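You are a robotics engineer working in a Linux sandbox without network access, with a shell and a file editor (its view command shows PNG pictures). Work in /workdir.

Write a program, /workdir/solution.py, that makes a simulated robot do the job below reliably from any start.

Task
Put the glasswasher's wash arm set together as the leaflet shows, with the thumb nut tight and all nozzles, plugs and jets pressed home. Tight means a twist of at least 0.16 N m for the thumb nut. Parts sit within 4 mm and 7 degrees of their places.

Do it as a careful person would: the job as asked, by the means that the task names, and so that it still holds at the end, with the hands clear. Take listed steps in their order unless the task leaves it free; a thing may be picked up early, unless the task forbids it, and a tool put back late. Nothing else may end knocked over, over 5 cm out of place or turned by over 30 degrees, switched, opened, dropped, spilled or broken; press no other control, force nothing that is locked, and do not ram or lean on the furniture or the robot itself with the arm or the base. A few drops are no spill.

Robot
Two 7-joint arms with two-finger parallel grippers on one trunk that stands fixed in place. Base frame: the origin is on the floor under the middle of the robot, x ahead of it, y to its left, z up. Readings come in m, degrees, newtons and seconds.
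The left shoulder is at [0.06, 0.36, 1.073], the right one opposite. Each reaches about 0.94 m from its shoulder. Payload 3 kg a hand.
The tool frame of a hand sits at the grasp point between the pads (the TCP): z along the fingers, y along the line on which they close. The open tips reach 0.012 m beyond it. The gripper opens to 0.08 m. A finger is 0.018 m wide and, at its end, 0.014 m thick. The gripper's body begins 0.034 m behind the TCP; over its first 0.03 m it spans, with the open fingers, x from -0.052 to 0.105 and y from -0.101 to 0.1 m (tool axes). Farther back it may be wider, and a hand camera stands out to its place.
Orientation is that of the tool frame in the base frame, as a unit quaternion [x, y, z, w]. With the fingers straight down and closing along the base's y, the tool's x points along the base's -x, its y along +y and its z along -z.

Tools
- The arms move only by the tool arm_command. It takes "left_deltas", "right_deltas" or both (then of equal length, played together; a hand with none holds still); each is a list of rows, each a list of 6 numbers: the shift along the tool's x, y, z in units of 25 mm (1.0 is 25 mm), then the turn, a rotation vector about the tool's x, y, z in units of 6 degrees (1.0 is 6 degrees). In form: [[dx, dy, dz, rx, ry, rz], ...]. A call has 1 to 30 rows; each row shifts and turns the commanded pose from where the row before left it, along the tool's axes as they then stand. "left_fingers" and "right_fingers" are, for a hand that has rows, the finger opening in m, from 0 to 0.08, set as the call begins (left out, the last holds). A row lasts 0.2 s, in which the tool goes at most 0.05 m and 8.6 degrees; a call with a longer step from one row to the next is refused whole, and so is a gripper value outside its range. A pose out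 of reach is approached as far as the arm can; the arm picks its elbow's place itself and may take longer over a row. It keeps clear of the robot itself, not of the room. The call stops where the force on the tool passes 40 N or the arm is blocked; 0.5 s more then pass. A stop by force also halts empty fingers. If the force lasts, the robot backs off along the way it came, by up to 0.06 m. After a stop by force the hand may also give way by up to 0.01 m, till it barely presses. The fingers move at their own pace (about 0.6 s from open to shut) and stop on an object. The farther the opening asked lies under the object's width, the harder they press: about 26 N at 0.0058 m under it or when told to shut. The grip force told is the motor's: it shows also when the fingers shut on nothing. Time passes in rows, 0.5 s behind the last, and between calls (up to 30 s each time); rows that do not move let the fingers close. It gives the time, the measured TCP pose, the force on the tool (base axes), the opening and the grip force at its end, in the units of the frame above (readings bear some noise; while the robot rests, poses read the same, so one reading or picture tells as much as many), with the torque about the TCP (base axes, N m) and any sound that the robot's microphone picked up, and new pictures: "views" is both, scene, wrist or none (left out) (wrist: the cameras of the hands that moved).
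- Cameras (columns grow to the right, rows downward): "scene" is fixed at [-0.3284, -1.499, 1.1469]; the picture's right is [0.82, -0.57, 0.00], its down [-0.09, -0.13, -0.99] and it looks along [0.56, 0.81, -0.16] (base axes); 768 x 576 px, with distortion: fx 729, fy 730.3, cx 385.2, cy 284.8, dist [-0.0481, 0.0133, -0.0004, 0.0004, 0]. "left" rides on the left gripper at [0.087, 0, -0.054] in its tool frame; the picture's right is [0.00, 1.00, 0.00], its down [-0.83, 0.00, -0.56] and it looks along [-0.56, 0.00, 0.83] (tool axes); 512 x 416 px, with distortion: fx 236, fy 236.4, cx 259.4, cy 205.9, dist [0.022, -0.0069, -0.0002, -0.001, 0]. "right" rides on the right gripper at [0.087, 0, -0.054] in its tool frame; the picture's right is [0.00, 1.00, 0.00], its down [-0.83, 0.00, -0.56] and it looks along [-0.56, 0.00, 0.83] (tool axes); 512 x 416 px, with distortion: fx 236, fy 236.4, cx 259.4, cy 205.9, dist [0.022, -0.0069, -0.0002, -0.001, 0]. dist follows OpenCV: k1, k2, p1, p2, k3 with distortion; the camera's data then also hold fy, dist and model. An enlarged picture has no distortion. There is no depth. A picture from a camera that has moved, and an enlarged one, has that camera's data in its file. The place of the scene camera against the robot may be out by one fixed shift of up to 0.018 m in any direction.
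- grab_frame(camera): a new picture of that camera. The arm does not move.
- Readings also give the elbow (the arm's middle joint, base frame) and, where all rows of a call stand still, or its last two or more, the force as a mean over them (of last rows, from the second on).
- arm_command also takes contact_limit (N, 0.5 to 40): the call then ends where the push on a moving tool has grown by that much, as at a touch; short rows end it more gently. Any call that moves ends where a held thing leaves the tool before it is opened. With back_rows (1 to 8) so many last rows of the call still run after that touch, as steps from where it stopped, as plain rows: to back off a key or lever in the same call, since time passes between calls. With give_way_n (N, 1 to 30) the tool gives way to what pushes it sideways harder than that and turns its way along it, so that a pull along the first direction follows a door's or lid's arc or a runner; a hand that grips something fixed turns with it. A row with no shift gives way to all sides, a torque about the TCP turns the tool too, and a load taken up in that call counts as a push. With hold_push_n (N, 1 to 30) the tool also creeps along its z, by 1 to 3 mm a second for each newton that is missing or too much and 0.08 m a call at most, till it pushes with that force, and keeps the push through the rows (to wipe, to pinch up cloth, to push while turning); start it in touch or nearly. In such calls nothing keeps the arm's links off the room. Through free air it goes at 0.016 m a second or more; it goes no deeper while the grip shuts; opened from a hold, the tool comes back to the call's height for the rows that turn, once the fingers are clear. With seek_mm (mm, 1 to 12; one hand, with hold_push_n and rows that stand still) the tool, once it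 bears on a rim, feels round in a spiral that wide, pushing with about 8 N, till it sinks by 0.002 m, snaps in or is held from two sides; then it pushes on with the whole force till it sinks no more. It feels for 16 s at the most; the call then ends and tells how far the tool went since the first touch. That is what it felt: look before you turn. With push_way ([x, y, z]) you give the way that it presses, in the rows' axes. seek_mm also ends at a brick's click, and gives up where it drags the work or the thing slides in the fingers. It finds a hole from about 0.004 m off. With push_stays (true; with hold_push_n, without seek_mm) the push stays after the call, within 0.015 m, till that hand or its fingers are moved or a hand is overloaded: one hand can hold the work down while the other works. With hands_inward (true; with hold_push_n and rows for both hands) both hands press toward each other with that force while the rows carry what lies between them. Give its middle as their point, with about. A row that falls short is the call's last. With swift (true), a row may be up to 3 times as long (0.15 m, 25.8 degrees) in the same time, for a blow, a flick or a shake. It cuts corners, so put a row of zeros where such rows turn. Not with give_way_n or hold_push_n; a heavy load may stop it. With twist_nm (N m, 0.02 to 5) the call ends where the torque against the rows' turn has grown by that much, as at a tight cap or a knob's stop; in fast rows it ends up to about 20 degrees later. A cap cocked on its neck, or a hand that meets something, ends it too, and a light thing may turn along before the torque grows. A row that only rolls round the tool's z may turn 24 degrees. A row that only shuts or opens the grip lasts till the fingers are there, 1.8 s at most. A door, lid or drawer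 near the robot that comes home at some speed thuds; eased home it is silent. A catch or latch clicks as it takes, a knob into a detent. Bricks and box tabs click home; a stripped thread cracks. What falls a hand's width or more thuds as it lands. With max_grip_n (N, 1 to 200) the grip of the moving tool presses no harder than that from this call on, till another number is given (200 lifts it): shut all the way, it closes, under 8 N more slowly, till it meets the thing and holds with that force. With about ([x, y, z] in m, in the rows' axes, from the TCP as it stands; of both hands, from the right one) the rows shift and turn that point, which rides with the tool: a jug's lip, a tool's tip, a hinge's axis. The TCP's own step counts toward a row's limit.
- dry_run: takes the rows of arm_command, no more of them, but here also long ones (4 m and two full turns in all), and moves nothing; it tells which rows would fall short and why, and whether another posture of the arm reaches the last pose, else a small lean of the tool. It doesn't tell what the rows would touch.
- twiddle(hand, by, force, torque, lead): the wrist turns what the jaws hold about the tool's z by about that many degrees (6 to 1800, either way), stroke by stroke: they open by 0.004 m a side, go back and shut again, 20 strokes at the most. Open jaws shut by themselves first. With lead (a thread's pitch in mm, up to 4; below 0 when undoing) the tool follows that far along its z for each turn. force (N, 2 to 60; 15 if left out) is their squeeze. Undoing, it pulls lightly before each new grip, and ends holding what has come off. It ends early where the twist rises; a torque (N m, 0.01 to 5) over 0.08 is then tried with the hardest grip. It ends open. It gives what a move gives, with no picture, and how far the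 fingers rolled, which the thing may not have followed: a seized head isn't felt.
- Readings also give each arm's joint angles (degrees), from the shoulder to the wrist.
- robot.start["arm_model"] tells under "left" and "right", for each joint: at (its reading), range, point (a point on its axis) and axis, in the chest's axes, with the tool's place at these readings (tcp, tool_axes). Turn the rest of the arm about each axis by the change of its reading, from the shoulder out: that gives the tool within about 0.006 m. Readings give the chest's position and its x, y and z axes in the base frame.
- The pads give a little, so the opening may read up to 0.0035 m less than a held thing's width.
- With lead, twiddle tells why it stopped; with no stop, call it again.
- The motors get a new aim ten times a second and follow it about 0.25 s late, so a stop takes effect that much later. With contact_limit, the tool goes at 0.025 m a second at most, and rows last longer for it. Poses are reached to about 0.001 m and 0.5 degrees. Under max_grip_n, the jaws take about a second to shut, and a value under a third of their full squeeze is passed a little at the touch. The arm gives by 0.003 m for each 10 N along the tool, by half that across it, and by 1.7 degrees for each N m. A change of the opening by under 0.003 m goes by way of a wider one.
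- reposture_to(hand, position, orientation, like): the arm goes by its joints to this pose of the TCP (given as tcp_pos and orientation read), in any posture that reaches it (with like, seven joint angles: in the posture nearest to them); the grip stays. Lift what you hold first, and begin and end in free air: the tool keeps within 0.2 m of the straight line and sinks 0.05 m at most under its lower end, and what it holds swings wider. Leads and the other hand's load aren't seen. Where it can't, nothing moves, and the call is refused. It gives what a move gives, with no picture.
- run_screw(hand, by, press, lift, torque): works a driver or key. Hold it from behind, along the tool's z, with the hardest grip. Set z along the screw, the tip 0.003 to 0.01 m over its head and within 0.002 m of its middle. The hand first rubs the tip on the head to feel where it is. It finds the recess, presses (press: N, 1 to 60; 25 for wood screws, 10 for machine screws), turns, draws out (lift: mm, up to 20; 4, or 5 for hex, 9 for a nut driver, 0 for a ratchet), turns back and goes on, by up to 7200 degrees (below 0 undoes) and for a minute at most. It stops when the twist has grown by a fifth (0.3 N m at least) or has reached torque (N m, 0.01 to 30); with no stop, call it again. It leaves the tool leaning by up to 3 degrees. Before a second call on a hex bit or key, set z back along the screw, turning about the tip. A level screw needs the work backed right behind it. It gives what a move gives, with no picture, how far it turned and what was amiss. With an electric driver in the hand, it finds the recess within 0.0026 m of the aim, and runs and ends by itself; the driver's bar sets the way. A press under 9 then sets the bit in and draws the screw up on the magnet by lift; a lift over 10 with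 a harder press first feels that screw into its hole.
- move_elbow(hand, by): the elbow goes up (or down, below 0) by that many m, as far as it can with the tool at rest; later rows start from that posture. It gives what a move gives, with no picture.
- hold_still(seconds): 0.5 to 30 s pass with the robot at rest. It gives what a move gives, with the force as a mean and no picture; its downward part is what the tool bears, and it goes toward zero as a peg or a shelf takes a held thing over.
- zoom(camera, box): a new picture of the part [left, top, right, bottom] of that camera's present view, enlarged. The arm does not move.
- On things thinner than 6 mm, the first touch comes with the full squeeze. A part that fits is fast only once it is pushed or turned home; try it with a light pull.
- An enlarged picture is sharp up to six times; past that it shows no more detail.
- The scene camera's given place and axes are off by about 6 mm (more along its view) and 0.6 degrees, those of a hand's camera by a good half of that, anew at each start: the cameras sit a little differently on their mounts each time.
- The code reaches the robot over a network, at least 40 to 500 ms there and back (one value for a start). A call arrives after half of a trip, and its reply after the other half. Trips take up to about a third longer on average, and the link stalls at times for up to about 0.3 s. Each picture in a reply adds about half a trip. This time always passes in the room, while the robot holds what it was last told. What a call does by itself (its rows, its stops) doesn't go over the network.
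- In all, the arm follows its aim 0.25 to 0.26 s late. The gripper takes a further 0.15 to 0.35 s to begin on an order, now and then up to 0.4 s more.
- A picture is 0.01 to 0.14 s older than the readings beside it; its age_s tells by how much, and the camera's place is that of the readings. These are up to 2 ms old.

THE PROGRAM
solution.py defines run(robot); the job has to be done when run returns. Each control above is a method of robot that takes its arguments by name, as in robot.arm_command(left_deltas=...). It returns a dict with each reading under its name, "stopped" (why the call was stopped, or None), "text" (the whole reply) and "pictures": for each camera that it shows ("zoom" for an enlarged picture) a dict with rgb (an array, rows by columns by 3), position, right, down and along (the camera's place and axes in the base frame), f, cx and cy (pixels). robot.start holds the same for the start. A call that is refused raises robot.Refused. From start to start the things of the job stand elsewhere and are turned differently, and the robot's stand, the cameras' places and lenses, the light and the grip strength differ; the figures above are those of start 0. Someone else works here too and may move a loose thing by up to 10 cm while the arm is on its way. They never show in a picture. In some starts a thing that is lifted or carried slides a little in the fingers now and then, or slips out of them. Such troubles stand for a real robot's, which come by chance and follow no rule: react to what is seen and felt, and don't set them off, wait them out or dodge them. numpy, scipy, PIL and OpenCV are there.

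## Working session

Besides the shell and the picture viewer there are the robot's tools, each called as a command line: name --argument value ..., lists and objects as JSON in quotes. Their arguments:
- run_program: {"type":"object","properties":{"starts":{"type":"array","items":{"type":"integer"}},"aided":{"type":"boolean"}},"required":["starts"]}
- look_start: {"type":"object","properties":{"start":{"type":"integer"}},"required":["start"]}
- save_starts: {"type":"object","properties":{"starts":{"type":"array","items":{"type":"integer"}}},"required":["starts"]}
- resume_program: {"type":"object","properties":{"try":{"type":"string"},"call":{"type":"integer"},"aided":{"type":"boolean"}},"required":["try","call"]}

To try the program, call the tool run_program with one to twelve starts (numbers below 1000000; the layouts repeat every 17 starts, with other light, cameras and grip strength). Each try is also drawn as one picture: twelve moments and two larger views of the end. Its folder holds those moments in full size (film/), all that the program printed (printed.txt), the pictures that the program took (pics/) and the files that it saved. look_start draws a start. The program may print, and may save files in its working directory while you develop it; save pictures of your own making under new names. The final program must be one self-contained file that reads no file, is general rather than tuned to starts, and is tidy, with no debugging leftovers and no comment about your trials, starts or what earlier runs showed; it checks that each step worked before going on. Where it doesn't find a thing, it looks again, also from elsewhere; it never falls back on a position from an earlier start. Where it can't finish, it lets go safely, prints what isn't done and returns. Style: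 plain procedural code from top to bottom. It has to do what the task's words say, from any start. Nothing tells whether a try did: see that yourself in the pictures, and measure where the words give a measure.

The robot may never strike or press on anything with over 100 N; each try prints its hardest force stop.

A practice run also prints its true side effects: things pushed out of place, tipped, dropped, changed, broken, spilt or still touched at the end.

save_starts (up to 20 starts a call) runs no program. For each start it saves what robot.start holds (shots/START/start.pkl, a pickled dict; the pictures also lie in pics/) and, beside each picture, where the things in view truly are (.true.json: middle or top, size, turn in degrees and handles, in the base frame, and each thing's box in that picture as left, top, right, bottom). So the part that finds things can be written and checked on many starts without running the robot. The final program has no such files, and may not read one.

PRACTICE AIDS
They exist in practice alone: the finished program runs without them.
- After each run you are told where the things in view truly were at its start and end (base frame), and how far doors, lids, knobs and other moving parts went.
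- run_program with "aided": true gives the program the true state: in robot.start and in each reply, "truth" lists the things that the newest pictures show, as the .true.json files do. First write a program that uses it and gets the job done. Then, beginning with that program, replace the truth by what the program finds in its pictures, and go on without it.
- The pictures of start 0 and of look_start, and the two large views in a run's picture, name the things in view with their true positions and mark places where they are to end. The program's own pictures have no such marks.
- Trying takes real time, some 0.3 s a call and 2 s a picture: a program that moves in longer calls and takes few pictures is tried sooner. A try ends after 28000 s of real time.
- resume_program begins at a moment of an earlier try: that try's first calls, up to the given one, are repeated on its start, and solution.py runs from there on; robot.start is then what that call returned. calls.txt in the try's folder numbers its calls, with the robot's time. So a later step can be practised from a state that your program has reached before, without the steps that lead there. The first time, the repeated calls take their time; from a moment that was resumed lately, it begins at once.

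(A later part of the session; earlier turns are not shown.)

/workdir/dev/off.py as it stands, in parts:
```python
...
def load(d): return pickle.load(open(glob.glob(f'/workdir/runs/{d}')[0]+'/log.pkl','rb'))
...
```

View /workdir/pics/end027.png

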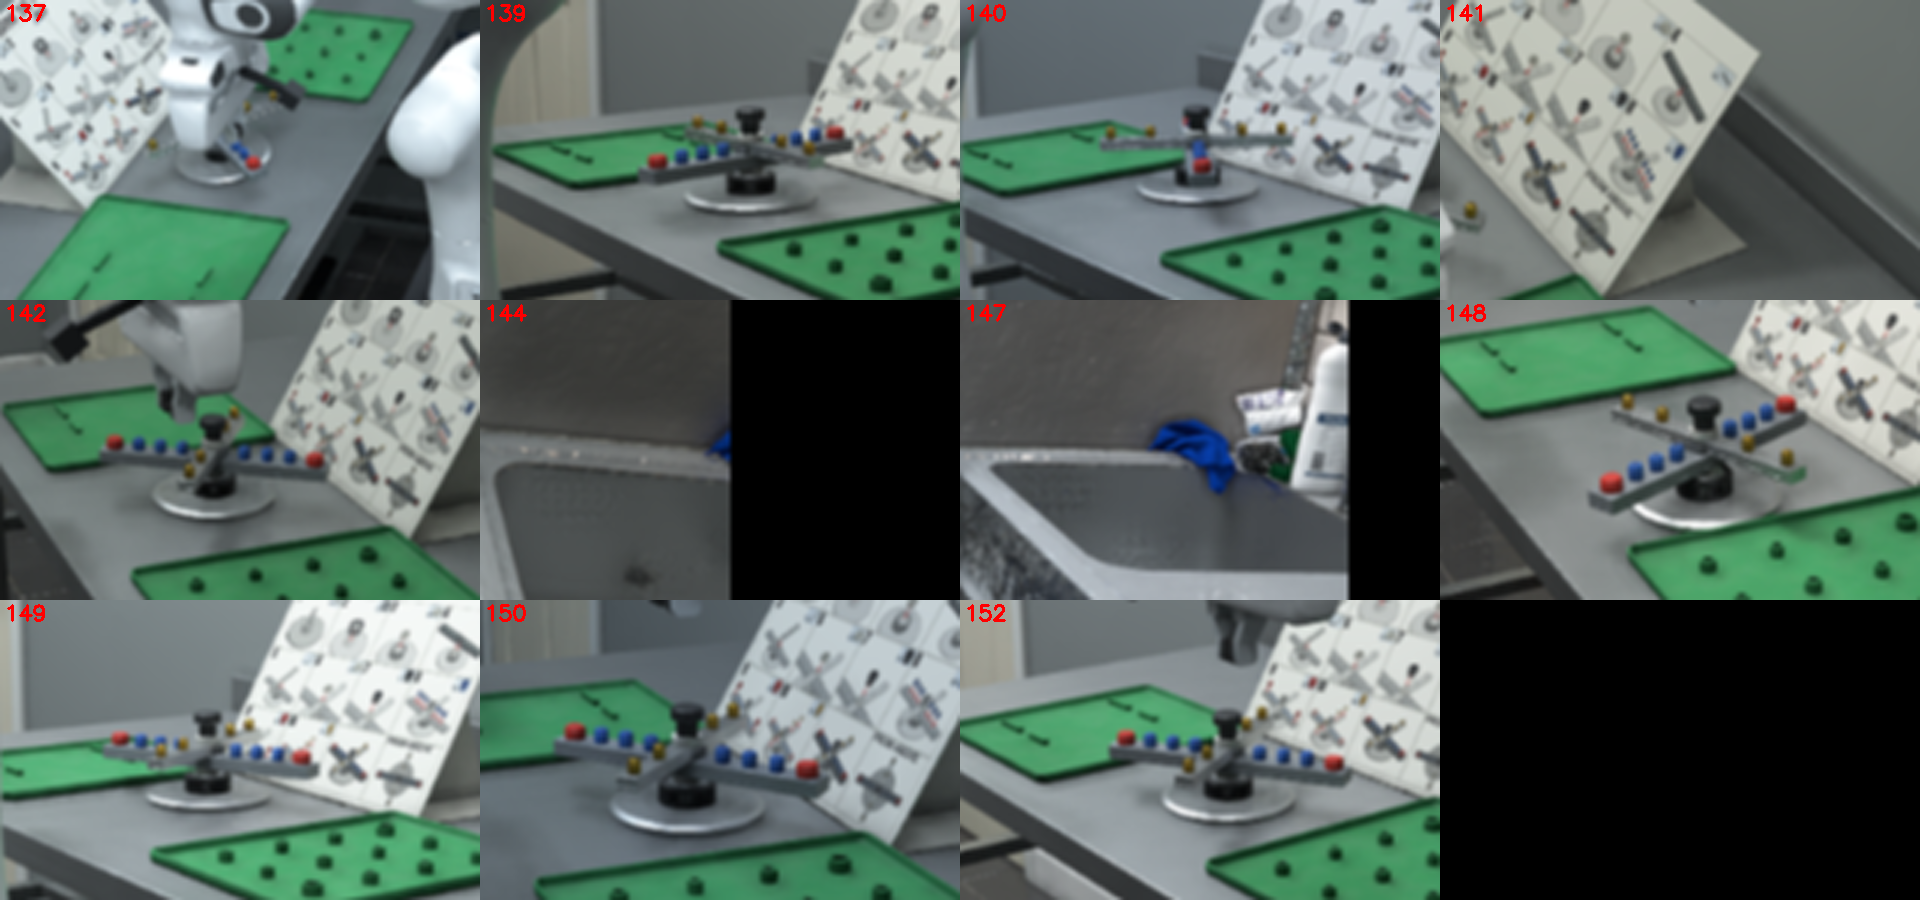

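View /workdir/pics/hub148.png

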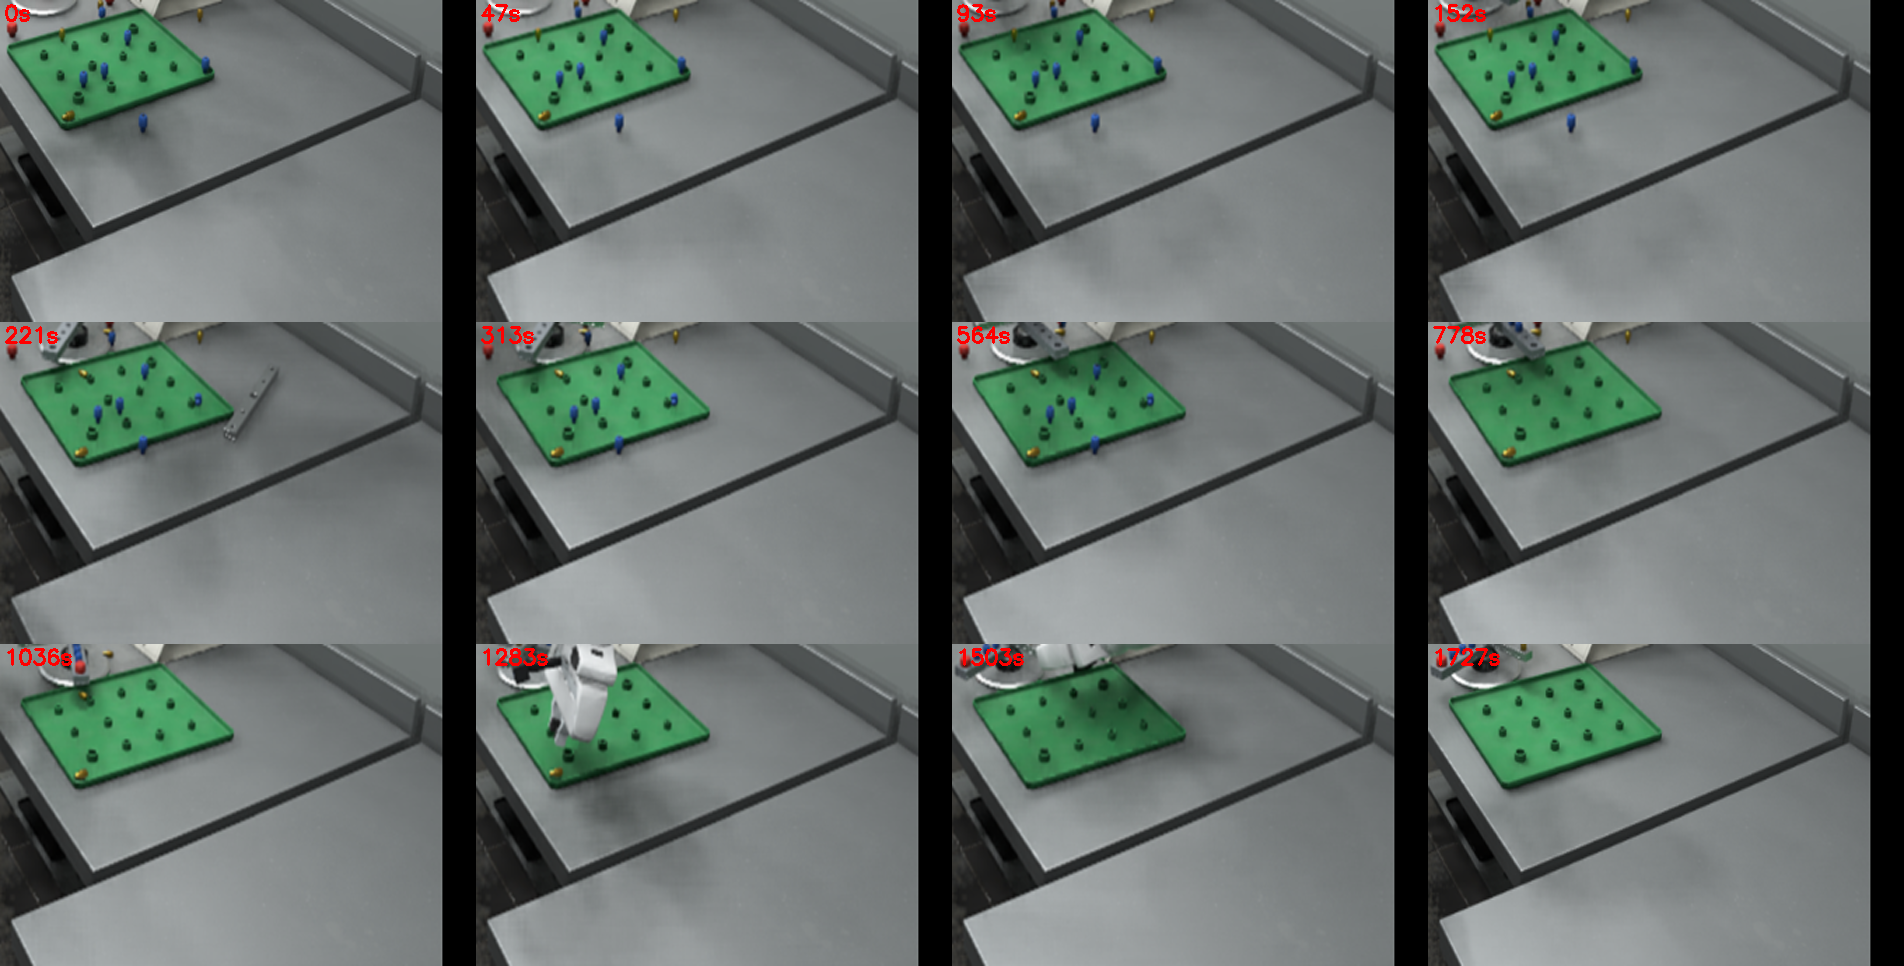

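```bash
cd /workdir; awk '$2>135 && $2<215' runs/027_start148/calls.txt | tr '\n' ';' | sed 's/ s arm_command//g'; echo; python3 - <<'E'
import glob,json,cv2,numpy as np
d='runs/027_start148/pics/'
fs=sorted(glob.glob(d+'*.json'),key=lambda f:int(f.split('/')[-1].split('_')[0]))
print(json.load(open(fs[10])).keys())
tiles=[]
for f in fs:
    n=int(f.split('/')[-1].split('_')[0])
    if 75<n<135:
        j=json.load(open(f)); p=j.get('position') or j.get('camera',{}).get('position')
        print(f.split('/')[-1],np.round(p,3) if p else None, j.get('time_s',''))
        im=cv2.resize(cv2.imread(f[:-4]+'png')[::-1,::-1],(320,260)); cv2.putText(im,f.split('/')[-1][:-5],(4,18),0,0.6,(0,0,255),2); tiles.append(im)
while len(tiles)%6: tiles.append(np.zeros_like(tiles[0]))
cv2.imwrite('pics/mid148.png',np.vstack([np.hstack(tiles[i:i+6]) for i in range(0,len(tiles),6)]))
E
```

```text
99 138.1;100 138.1 s zoom;101 138.3 s zoom;102 139.8;103 140.7;104 141.7;105 141.7 s zoom;106 142.8;107 146.8;108 149.0;109 152.2;110 153.5;111 157.3;112 157.3 s zoom;113 161.7;114 162.7;115 169.0 s reposture_to;116 173.6;117 173.7 s zoom;118 174.8;119 175.7;120 177.5;121 177.6 s zoom;122 178.9;123 178.9 s zoom;124 180.4;125 183.7;126 183.7 s zoom;127 187.1;128 191.7;129 191.8 s zoom;130 197.0;131 197.1 s zoom;132 201.2;133 204.6;134 206.8;135 207.8;136 209.0;137 212.3;
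dict_keys(['position', 'right', 'down', 'along', 'f', 'cx', 'cy', 'fy', 'dist', 'model', 'age_s'])
078_zoom.json [ 0.503 -0.051  0.948] 
080_zoom.json [0.376 0.008 0.864] 
086_zoom.json [0.375 0.007 0.807] 
090_zoom.json [0.496 0.023 0.92 ] 
091_zoom.json [0.496 0.023 0.92 ] 
095_zoom.json [0.5   0.022 0.909] 
105_zoom.json [0.499 0.021 0.929] 
108_zoom.json [0.364 0.323 0.896] 
112_zoom.json [0.373 0.325 0.845] 
114_zoom.json [0.373 0.325 0.845] 
118_zoom.json [ 0.447 -0.037  0.951] 
119_zoom.json [ 0.447 -0.037  0.951] 
123_zoom.json [ 0.491 -0.028  0.941] 
132_zoom.json [ 0.49  -0.027  0.949] 
```

View /workdir/pics/mid148.png

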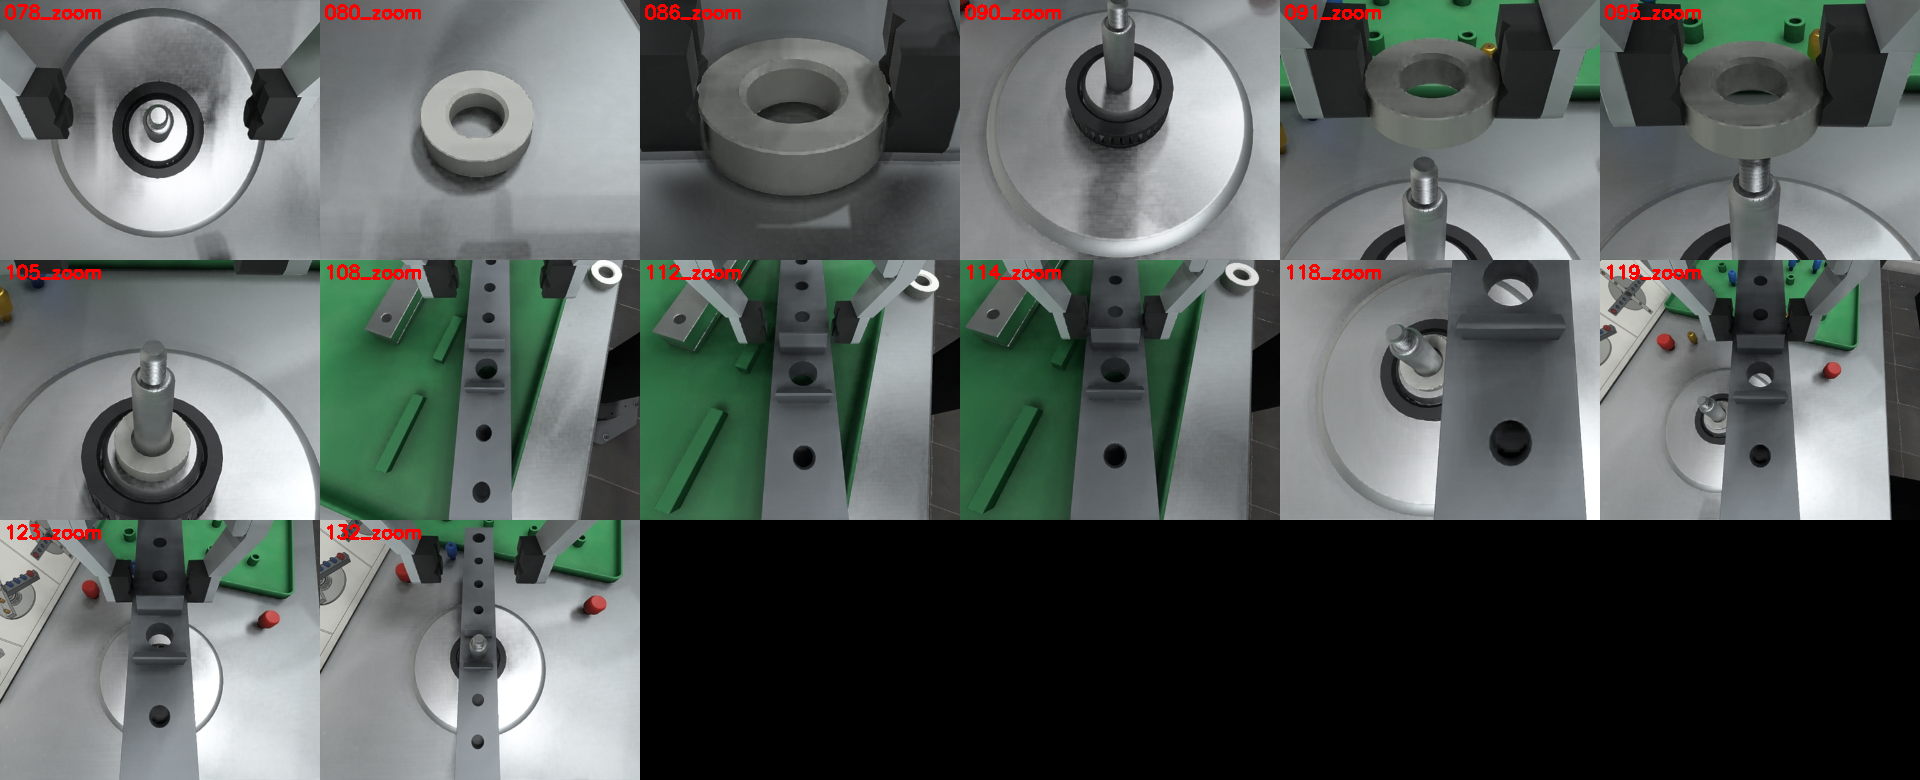

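```bash
cd /workdir; python3 - <<'E'
import glob,json,cv2,numpy as np
d='runs/027_start148/pics/'
fs=sorted(glob.glob(d+'*.json'),key=lambda f:int(f.split('/')[-1].split('_')[0]))
tiles=[]
for f in fs:
    n=int(f.split('/')[-1].split('_')[0])
    if 131<n<165:
        j=json.load(open(f))
        print(f.split('/')[-1],np.round(j['position'],3),np.round(j['right'],2))
        im=cv2.resize(cv2.imread(f[:-4]+'png')[::-1,::-1],(384,312)); cv2.putText(im,f.split('/')[-1][:-5],(4,18),0,0.6,(0,0,255),2); tiles.append(im)
tiles=tiles[:10]
while len(tiles)%5: tiles.append(np.zeros_like(tiles[0]))
cv2.imwrite('pics/mid148.png',np.vstack([np.hstack(tiles[i:i+5]) for i in range(0,len(tiles),5)]))
E
sed -n '/^def spare_reach/,$p' src/50_room.py; grep -c reposture runs/027_start*/calls.txt
```

```text
132_zoom.json [ 0.49  -0.027  0.949] [ 0.96  0.26 -0.01]
139_zoom.json [0.464 0.111 0.88 ] [-0.99 -0.03 -0.13]
143_zoom.json [0.462 0.11  0.824] [-0.99 -0.03 -0.12]
145_zoom.json [0.463 0.109 0.824] [-0.99 -0.02 -0.11]
149_zoom.json [ 0.452 -0.12   0.926] [-0.26  0.96 -0.07]
152_zoom.json [ 0.574 -0.022  0.962] [ 0.51 -0.86  0.  ]
155_zoom.json [ 0.417 -0.096  0.964] [-0.36  0.93 -0.  ]
def spare_reach(hand, tool):
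    """How far this pose is within the arm's reach. Below zero it is outside."""
    length = stretch(hand, tool)
    return min(0.717 - length, length - 0.18, (wrist_bend(hand, tool) + 28) * MM)


def room_round(tool, width, points, load):
    """The least room that a hand and its load have at this pose."""
    under = floor_gap(tool @ load["in hand"], bounds(load["kind"])[None]) if load else np.inf
    return min(under, *clearances(tool, width, points, load))


def ways_between(hand, start, goal):
    """Ways from start to goal, the shortest first: up and over, perhaps round the front or with the hand upright."""
    front, heights = bench["station"][0, 3] + 0.03, np.arange(0, 0.25, 0.03)
    leaning = min(start[:3, 2] @ -UP, goal[:3, 2] @ -UP) < 0.97
    ways = []
    for rise, fall, round_front, righted in itertools.product(heights, heights, (0, 1), range(1 + leaning)):
        ends = [shifted(start, rise * UP), shifted(goal, fall * UP)]
        middle = [pose(p[:3, 3], hand_rotation(heading(hand, p))) if righted else p for p in ends]
        middle = [shifted(p, [min(front - p[0, 3], 0) * round_front, 0, 0]) for p in middle]
        way = [start, ends[0], *middle, ends[1], goal]
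        length = sum(map(distance, way, way[1:])) + 0.5 * (rise + fall) + 0.2 * righted
        ways.append((length, [b for a, b in zip(way, way[1:]) if not np.allclose(a, b)] or [goal]))
    return [way for _, way in sorted(ways, key=first)]


def route(hand, goal, width):
    """The shortest way to the goal that is in reach, keeps clear of everything and does not flip the wrist over."""
    start, points, load = rig["aim"][hand], obstacles(), load_of(hand)
    wanted = min(0.022, *(room_round(end, width, points, load) - 1 * MM for end in (start, goal)))
    least_bend = min(10, *(wrist_bend(hand, end) - 4 for end in (start, goal)))
    best, most = None, -np.inf
    for way in ways_between(hand, start, goal):
        spare = 0
        for step in path(hand, start, way, 0.025, 10)[1:]:
            near_end = min(distance(step, start), distance(step, goal)) < 0.05
            room = room_round(step, width, points, load) - (wanted if near_end else 0.022)
            spare = min(spare, room, spare_reach(hand, step) / 3, (wrist_bend(hand, step) - least_bend) * MM / 4)
            if spare <= most:
                break
        if spare > most:
            best, most = way, spare
        if most >= 0:
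            break
    return best


def parking_pose(hand):
    return pose([0.33, 0.47 * SIDE[hand], bench["table"] + 0.33], hand_rotation())


def unwind(hand):
    """Gives the arm a plain posture again, well away from the bench. A cramped arm may need more room for that."""
    for ahead, aside, up in ((0, 0, 0), (0.17, -0.05, 0.09), (0.12, 0.12, 0.14)):
        place = shifted(parking_pose(hand), [ahead, aside * SIDE[hand], up])
        move(hand, *route(hand, place, opening(hand)), rest=1)
        try:
            call("reposture_to", hand=hand, position=[float(v) for v in place[:3, 3]],
                 orientation=[0.0, 1.0, 0.0, 0.0], like=[0, -36, 0, 150, 0, 65, 0])
            break
        except rig["robot"].Refused as refusal:
            print(f"The {hand} arm keeps its posture here: {refusal}.")
    rig["aim"][hand] = tcp(hand)


def go(hand, goal, fingers=None):
    """Takes the hand through free air to the goal. An arm that has wound itself up is unwound first."""
    stopped = None
    for _ in range(2):
        if stopped or np.abs(rig["reading"][hand + "_joint angles"][0:3:2]).max() > 110:
            unwind(hand)
        stopped = move(hand, *route(hand, goal, max(opening(hand), fingers or 0)), rest=1, fingers=fingers)
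        check_hold(hand)
        if stopped != "out of reach":
            break
    if stopped:
        fail_at(hand, goal, f"the {hand} hand was stopped on its way ({stopped})")


def park(hand):
    if distance(rig["aim"][hand], parking_pose(hand)) > 0.02:
        go(hand, parking_pose(hand))


def travel(hand, goal, fingers=None):
    park(OTHER[hand])
    go(hand, goal, fingers)


runs/027_start137/calls.txt:3
runs/027_start139/calls.txt:0
runs/027_start140/calls.txt:3
runs/027_start141/calls.txt:1
runs/027_start142/calls.txt:1
runs/027_start144/calls.txt:1
runs/027_start147/calls.txt:1
runs/027_start148/calls.txt:3
runs/027_start149/calls.txt:1
runs/027_start150/calls.txt:1
runs/027_start152/calls.txt:1
```

View /workdir/pics/mid148.png

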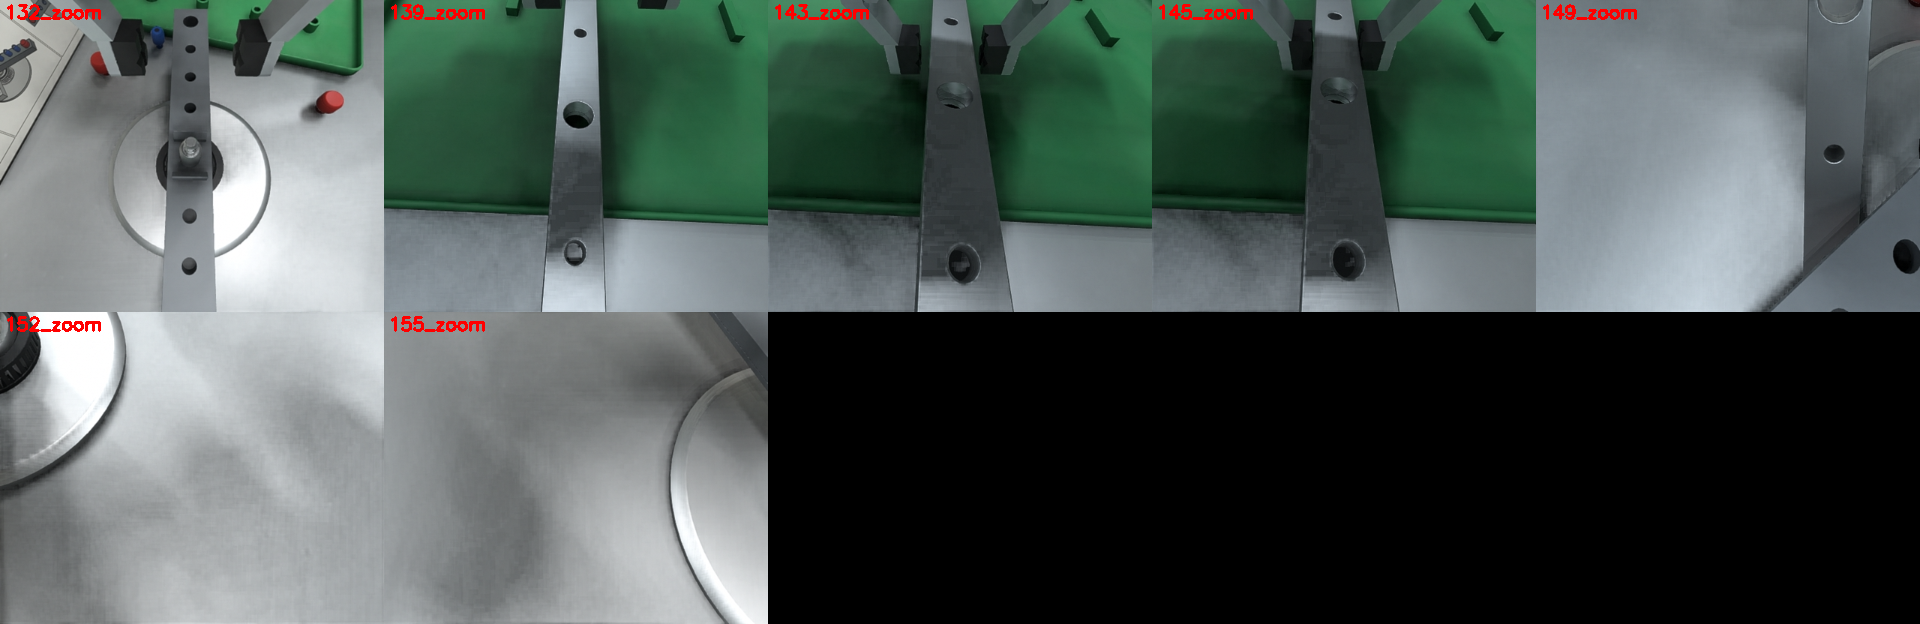

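```bash
cd /workdir; md5sum solution.py dev/solution_plain027.py; wc -l src/*; cat src/50_room.py
```

```text
68706a2564c1417cec8836866c8d6341  solution.py
68706a2564c1417cec8836866c8d6341  dev/solution_plain027.py
   104 src/10_base.py
   134 src/20_motion.py
   103 src/30_camera.py
    89 src/35_shapes.py
   188 src/40_fit.py
   320 src/50_room.py
   234 src/60_find.py
   229 src/65_survey.py
   344 src/70_plan.py
   323 src/80_handle.py
   502 src/85_mount.py
  2570 total
# ---------------------------------------------------------------- keeping clear of things

# The palm, the box on its back, the camera's strut, the camera, the flange and the wrist (tool frame).
HAND_BODY = np.array([[(-20, -101, -105), (20, 101, -34)], [(-52, -18, -80), (-20, 18, -43)],
                      [(20, -8, -100), (75, 8, -60)], [(72, -15, -82), (105, 15, -46)],
                      [(-52, -98, -150), (52, 98, -100)], [(-66, -66, -280), (66, 66, -150)]]) * MM
TRAY_HALF = np.array([165, 135]) * MM
TRAY_FLOOR = 4 * MM
TRAY_RIM = 11 * MM
TRAY = make_shape(lines=[*[((-150, y, 11), (150, y, 11)) for y in (-135, 135)],
                         *[((x, -120, 11), (x, 120, 11)) for x in (-165, 165)]])


def box_skin(low, high, spacing=5 * MM):
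    """Points on the faces of a box."""
    counts = np.ceil((np.subtract(high, low)) / spacing).astype(int) + 1
    grid = np.stack(np.meshgrid(*map(np.linspace, low, high, counts)), axis=-1).reshape(-1, 3)
    return grid[(np.isclose(grid, low) | np.isclose(grid, high)).any(axis=1)]


def circle(radius, z, spacing=4 * MM):
    angles = np.linspace(0, 2 * np.pi, int(2 * np.pi * radius / spacing) + 4, endpoint=False)
    return np.column_stack([radius * np.cos(angles), radius * np.sin(angles), np.full(len(angles), z)])


def skin(kind):
    """Points on the surface of a part, in its own frame."""
    shape = SHAPES[kind]
    if "skin" not in shape:
        points = [box_skin(low, high, 6 * MM) for low, high in shape["boxes"]]
        for a, b in zip(shape["profile"], shape["profile"][1:]):
            points += [circle(*ring) for ring in np.linspace(b, a, int(np.linalg.norm(b - a) / (7 * MM)) + 1, False)]
        shape["skin"] = np.vstack(points + [circle(*ring) for ring in shape["profile"][:1]])
    return shape["skin"]


def bounds(kind):
    return np.array([skin(kind).min(axis=0), skin(kind).max(axis=0)])


def width_of(kind):
    return 2 * bounds(kind)[1, 1]


def section_of(kind):
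    """An arm's width and height, without its saddle."""
    return SHAPES[kind]["boxes"][0, 1, 1:] * [2, 1]


def stem_of(kind):
    return SHAPES[kind]["profile"][2, 1]


def middle_of(thing):
    return apply(thing["place"], bounds(thing["kind"]).mean(axis=0))


def top_of(thing):
    """The point over a thing's middle that is as high as the thing."""
    return np.array([*middle_of(thing)[:2], apply(thing["place"], skin(thing["kind"]))[:, 2].max()])


def furnish(trays):
    """Notes the table's height and the leaflet, which stands behind the two trays."""
    table = np.mean([tray[2, 3] for tray in trays.values()])
    trays = {side: pose([*tray[:2, 3], table], tray[:3, :3]) for side, tray in trays.items()}
    across = trays["left"][:3, 3] - trays["right"][:3, 3]
    station = pose(trays["right"][:3, 3] + across / 2, turn(UP, bearing(across) - 90))
    sheet = box_skin((0, -0.213, 0), (0, 0.213, 0.305), 0.012) @ turn([0, 1, 0], 30).T
    foot = box_skin((0, -0.213, 6 * MM), (0.19, 0.213, 6 * MM), 0.012)
    bench.update(station=station, table=table, leaflet=apply(station, np.vstack([sheet, foot]) + [TRAY_HALF[0], 0, 0]))
    note_trays(trays)


def note_trays(trays):
    """Notes where the trays are, with their rims, ribs and sockets."""
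    rim = box_skin((*-TRAY_HALF, 0), (*TRAY_HALF, 4 * MM), 4 * MM)
    rim = rim[(np.abs(rim[:, :2]) > TRAY_HALF - 6 * MM).any(axis=1) & (rim[:, 2] > 0)] + [0, 0, 8 * MM]
    ribs = [box_skin(np.array([x - 4, near, 12]) * MM, np.array([x + 4, far, 12]) * MM)
            for x in (-85, 85) for near, far in ((-8, 31), (59, 109))]
    sockets = [circle((11 if abs(x + y) == 180 else 8.5) * MM, 16 * MM) + np.array([x, y, 0]) * MM
               for x in (-105, -35, 35, 105) for y in (-75, 0, 75)]
    bench["trays"] = trays
    bench["fixed"] = np.vstack([apply(trays["left"], np.vstack([rim, *ribs])),
                                apply(trays["right"], np.vstack([rim, *sockets])), bench["leaflet"]])


def floor_at(points):
    """The height of the table, the tray or the hub's foot under these points."""
    height = np.zeros(np.shape(points)[:-1])
    for tray in bench["trays"].values():
        height[(np.abs(apply(inverse(tray), points)[..., :2]) < TRAY_HALF).all(axis=-1)] = TRAY_FLOOR
    for hub in things_of("hub"):
        height[np.linalg.norm(apply(inverse(hub["place"]), points)[..., :2], axis=-1) < 73 * MM] = 12 * MM
    return bench["table"] + height


def things_of(kind):
    return [thing for thing in bench["things"] if thing["kind"] == kind]


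def put_at(thing, place):
    """Notes a thing's new place. What is mounted on it goes along."""
    change = place @ inverse(thing["place"])
    thing["place"] = place
    for other in bench["things"]:
        if other.get("on") is thing:
            put_at(other, change @ other["place"])


def loose(kind):
    return [thing for thing in things_of(kind) if not thing.get("on") and not thing.get("held")]


def mounted(kind):
    return [thing for thing in things_of(kind) if thing.get("on")]


def perched(thing):
    """Whether a thing stands on top of the thumb nut."""
    return thing["place"][2, 3] > bench["table"] + SPINDLE_TOP + 8 * MM


def load_of(hand):
    return next((thing for thing in bench["things"] if thing.get("held") == hand), None)


def standing(but=None):
    """All things that are not in a hand."""
    return [thing for thing in bench["things"] if thing is not but and not thing.get("held")]


def forget(thing):
    bench["things"] = [other for other in bench["things"] if other is not thing]


def lose(thing, hand):
    """Gives up a thing that this hand does not find where it should be, so that the next survey looks for it."""
    forget(thing)
    fail_at(hand, tcp(hand), f"the {thing['kind']} is not where it was")


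def check_hold(hand):
    """Gives up a load that is no longer between the fingers."""
    thing = load_of(hand)
    if thing and opening(hand) < 0.6 * thing["grip"]:
        forget(thing)
        raise Trouble(f"the {thing['kind']} has slipped out of the fingers")


def obstacles(but=None):
    """Points on everything that stands on the table."""
    return np.vstack([bench["fixed"]] + [apply(thing["place"], skin(thing["kind"])) for thing in standing(but)])


def gap(boxes, place, points, enough=0.03):
    """The least distance from the points to boxes that stand at this place, or enough if it is more."""
    local = apply(inverse(place), points)
    near = ((local > boxes[:, 0].min(axis=0) - enough) & (local < boxes[:, 1].max(axis=0) + enough)).all(axis=1)
    beyond = np.maximum(boxes[:, 0] - local[near, None], local[near, None] - boxes[:, 1])
    distances = np.linalg.norm(np.maximum(beyond, 0), axis=-1) + np.minimum(beyond.max(axis=-1), 0)
    return distances.min(initial=enough)


def corners_of(boxes):
    return np.vstack([np.where(choice, boxes[:, 1], boxes[:, 0]) for choice in itertools.product((0, 1), repeat=3)])


def floor_gap(tool, boxes):
    corners = apply(tool, corners_of(boxes))
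    return (corners[:, 2] - floor_at(corners)).min()


def off_floor(tool, width):
    """This tool pose, raised as far as the hand needs to clear the floor."""
    lowest = min(floor_gap(tool, HAND_BODY) - 2 * MM, floor_gap(tool, finger_blocks(width)[[0, 3]] * MM) - 0.5 * MM)
    return shifted(tool, max(-lowest, 0) * UP)


def clearances(tool, width, points, load=None):
    """How near the hand's body comes to these points or the table, and how near the fingers and their load come."""
    body = min(floor_gap(tool, HAND_BODY), gap(HAND_BODY, tool, points))
    fingers = gap(finger_blocks(width) * MM, tool, points)
    if load:
        fingers = min(fingers, gap(bounds(load["kind"])[None], tool @ load["in hand"], points))
    return body, fingers


def twist(hand, tool):
    """How far the arm's last joint is from the middle of its range at this pose."""
    return heading(hand, tool) - bearing(tool[:3, 3] - shoulder(hand)) + 45 * SIDE[hand]


def strain(hand, tool):
    """A cost for how awkward this pose is for the arm. It is infinite out of reach."""
    turned, length, bend = abs(twist(hand, tool)) / 150, stretch(hand, tool), wrist_bend(hand, tool)
    if turned > 1 or not 0.19 < length < 0.715 or bend < -24:
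        return np.inf
    across = -SIDE[hand] * tool[1, 3]
    excess = np.maximum([(length - 0.66) / 0.04, (length - 0.7) / 0.005, (0.3 - length) / 0.06,
                         (across - 0.1) / 0.1, (-8 - bend) / 10], 0)
    failures = sum(distance(tool, other) < 0.07 and np.trace(tool[:3, :3].T @ other[:3, :3]) > 2.8
                   for other in rig["failed"][hand])
    return 0.5 * turned ** 2 + turned ** 6 + excess @ excess + 5 * failures


def crowding(room, wanted):
    """A cost for having only this much room. It is infinite where things touch."""
    return np.inf if room < 0.5 * MM else 8 * (max(wanted - room, 0) / wanted) ** 3


def effort(hand, tool, width, points, bound=np.inf, load=None):
    """A cost for coming down to this pose from above. The reckoning ends once it passes the bound."""
    cost = strain(hand, tool)
    for lift, share in ((0, 1), (0.025, 0.2), (0.06, 0.2)):
        if cost >= bound:
            return np.inf
        body, fingers = clearances(shifted(tool, lift * UP), width, points, load)
        cost += share * (crowding(body, 12 * MM) + crowding(fingers, 5 * MM))
    return cost


def easiest(hand, tools, width, points, bound=np.inf):
    """The tool pose of the least effort among these, as (effort, pose)."""
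    best = (np.inf, None)
    for tool in sorted(tools, key=lambda tool: strain(hand, tool)):
        best = min(best, (effort(hand, tool, width, points, min(best[0], bound)), tool), key=first)
    return best


def spare_reach(hand, tool):
    """How far this pose is within the arm's reach. Below zero it is outside."""
    length = stretch(hand, tool)
    return min(0.717 - length, length - 0.18, (wrist_bend(hand, tool) + 28) * MM)


def room_round(tool, width, points, load):
    """The least room that a hand and its load have at this pose."""
    under = floor_gap(tool @ load["in hand"], bounds(load["kind"])[None]) if load else np.inf
    return min(under, *clearances(tool, width, points, load))


def ways_between(hand, start, goal):
    """Ways from start to goal, the shortest first: up and over, perhaps round the front or with the hand upright."""
    front, heights = bench["station"][0, 3] + 0.03, np.arange(0, 0.25, 0.03)
    leaning = min(start[:3, 2] @ -UP, goal[:3, 2] @ -UP) < 0.97
    ways = []
    for rise, fall, round_front, righted in itertools.product(heights, heights, (0, 1), range(1 + leaning)):
        ends = [shifted(start, rise * UP), shifted(goal, fall * UP)]
        middle = [pose(p[:3, 3], hand_rotation(heading(hand, p))) if righted else p for p in ends]
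        middle = [shifted(p, [min(front - p[0, 3], 0) * round_front, 0, 0]) for p in middle]
        way = [start, ends[0], *middle, ends[1], goal]
        length = sum(map(distance, way, way[1:])) + 0.5 * (rise + fall) + 0.2 * righted
        ways.append((length, [b for a, b in zip(way, way[1:]) if not np.allclose(a, b)] or [goal]))
    return [way for _, way in sorted(ways, key=first)]


def route(hand, goal, width):
    """The shortest way to the goal that is in reach, keeps clear of everything and does not flip the wrist over."""
    start, points, load = rig["aim"][hand], obstacles(), load_of(hand)
    wanted = min(0.022, *(room_round(end, width, points, load) - 1 * MM for end in (start, goal)))
    least_bend = min(10, *(wrist_bend(hand, end) - 4 for end in (start, goal)))
    best, most = None, -np.inf
    for way in ways_between(hand, start, goal):
        spare = 0
        for step in path(hand, start, way, 0.025, 10)[1:]:
            near_end = min(distance(step, start), distance(step, goal)) < 0.05
            room = room_round(step, width, points, load) - (wanted if near_end else 0.022)
            spare = min(spare, room, spare_reach(hand, step) / 3, (wrist_bend(hand, step) - least_bend) * MM / 4)
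            if spare <= most:
                break
        if spare > most:
            best, most = way, spare
        if most >= 0:
            break
    return best


def parking_pose(hand):
    return pose([0.33, 0.47 * SIDE[hand], bench["table"] + 0.33], hand_rotation())


def unwind(hand):
    """Gives the arm a plain posture again, well away from the bench. A cramped arm may need more room for that."""
    for ahead, aside, up in ((0, 0, 0), (0.17, -0.05, 0.09), (0.12, 0.12, 0.14)):
        place = shifted(parking_pose(hand), [ahead, aside * SIDE[hand], up])
        move(hand, *route(hand, place, opening(hand)), rest=1)
        try:
            call("reposture_to", hand=hand, position=[float(v) for v in place[:3, 3]],
                 orientation=[0.0, 1.0, 0.0, 0.0], like=[0, -36, 0, 150, 0, 65, 0])
            break
        except rig["robot"].Refused as refusal:
            print(f"The {hand} arm keeps its posture here: {refusal}.")
    rig["aim"][hand] = tcp(hand)


def go(hand, goal, fingers=None):
    """Takes the hand through free air to the goal. An arm that has wound itself up is unwound first."""
    stopped = None
    for _ in range(2):
        if stopped or np.abs(rig["reading"][hand + "_joint angles"][0:3:2]).max() > 110:
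            unwind(hand)
        stopped = move(hand, *route(hand, goal, max(opening(hand), fingers or 0)), rest=1, fingers=fingers)
        check_hold(hand)
        if stopped != "out of reach":
            break
    if stopped:
        fail_at(hand, goal, f"the {hand} hand was stopped on its way ({stopped})")


def park(hand):
    if distance(rig["aim"][hand], parking_pose(hand)) > 0.02:
        go(hand, parking_pose(hand))


def travel(hand, goal, fingers=None):
    park(OTHER[hand])
    go(hand, goal, fingers)
```

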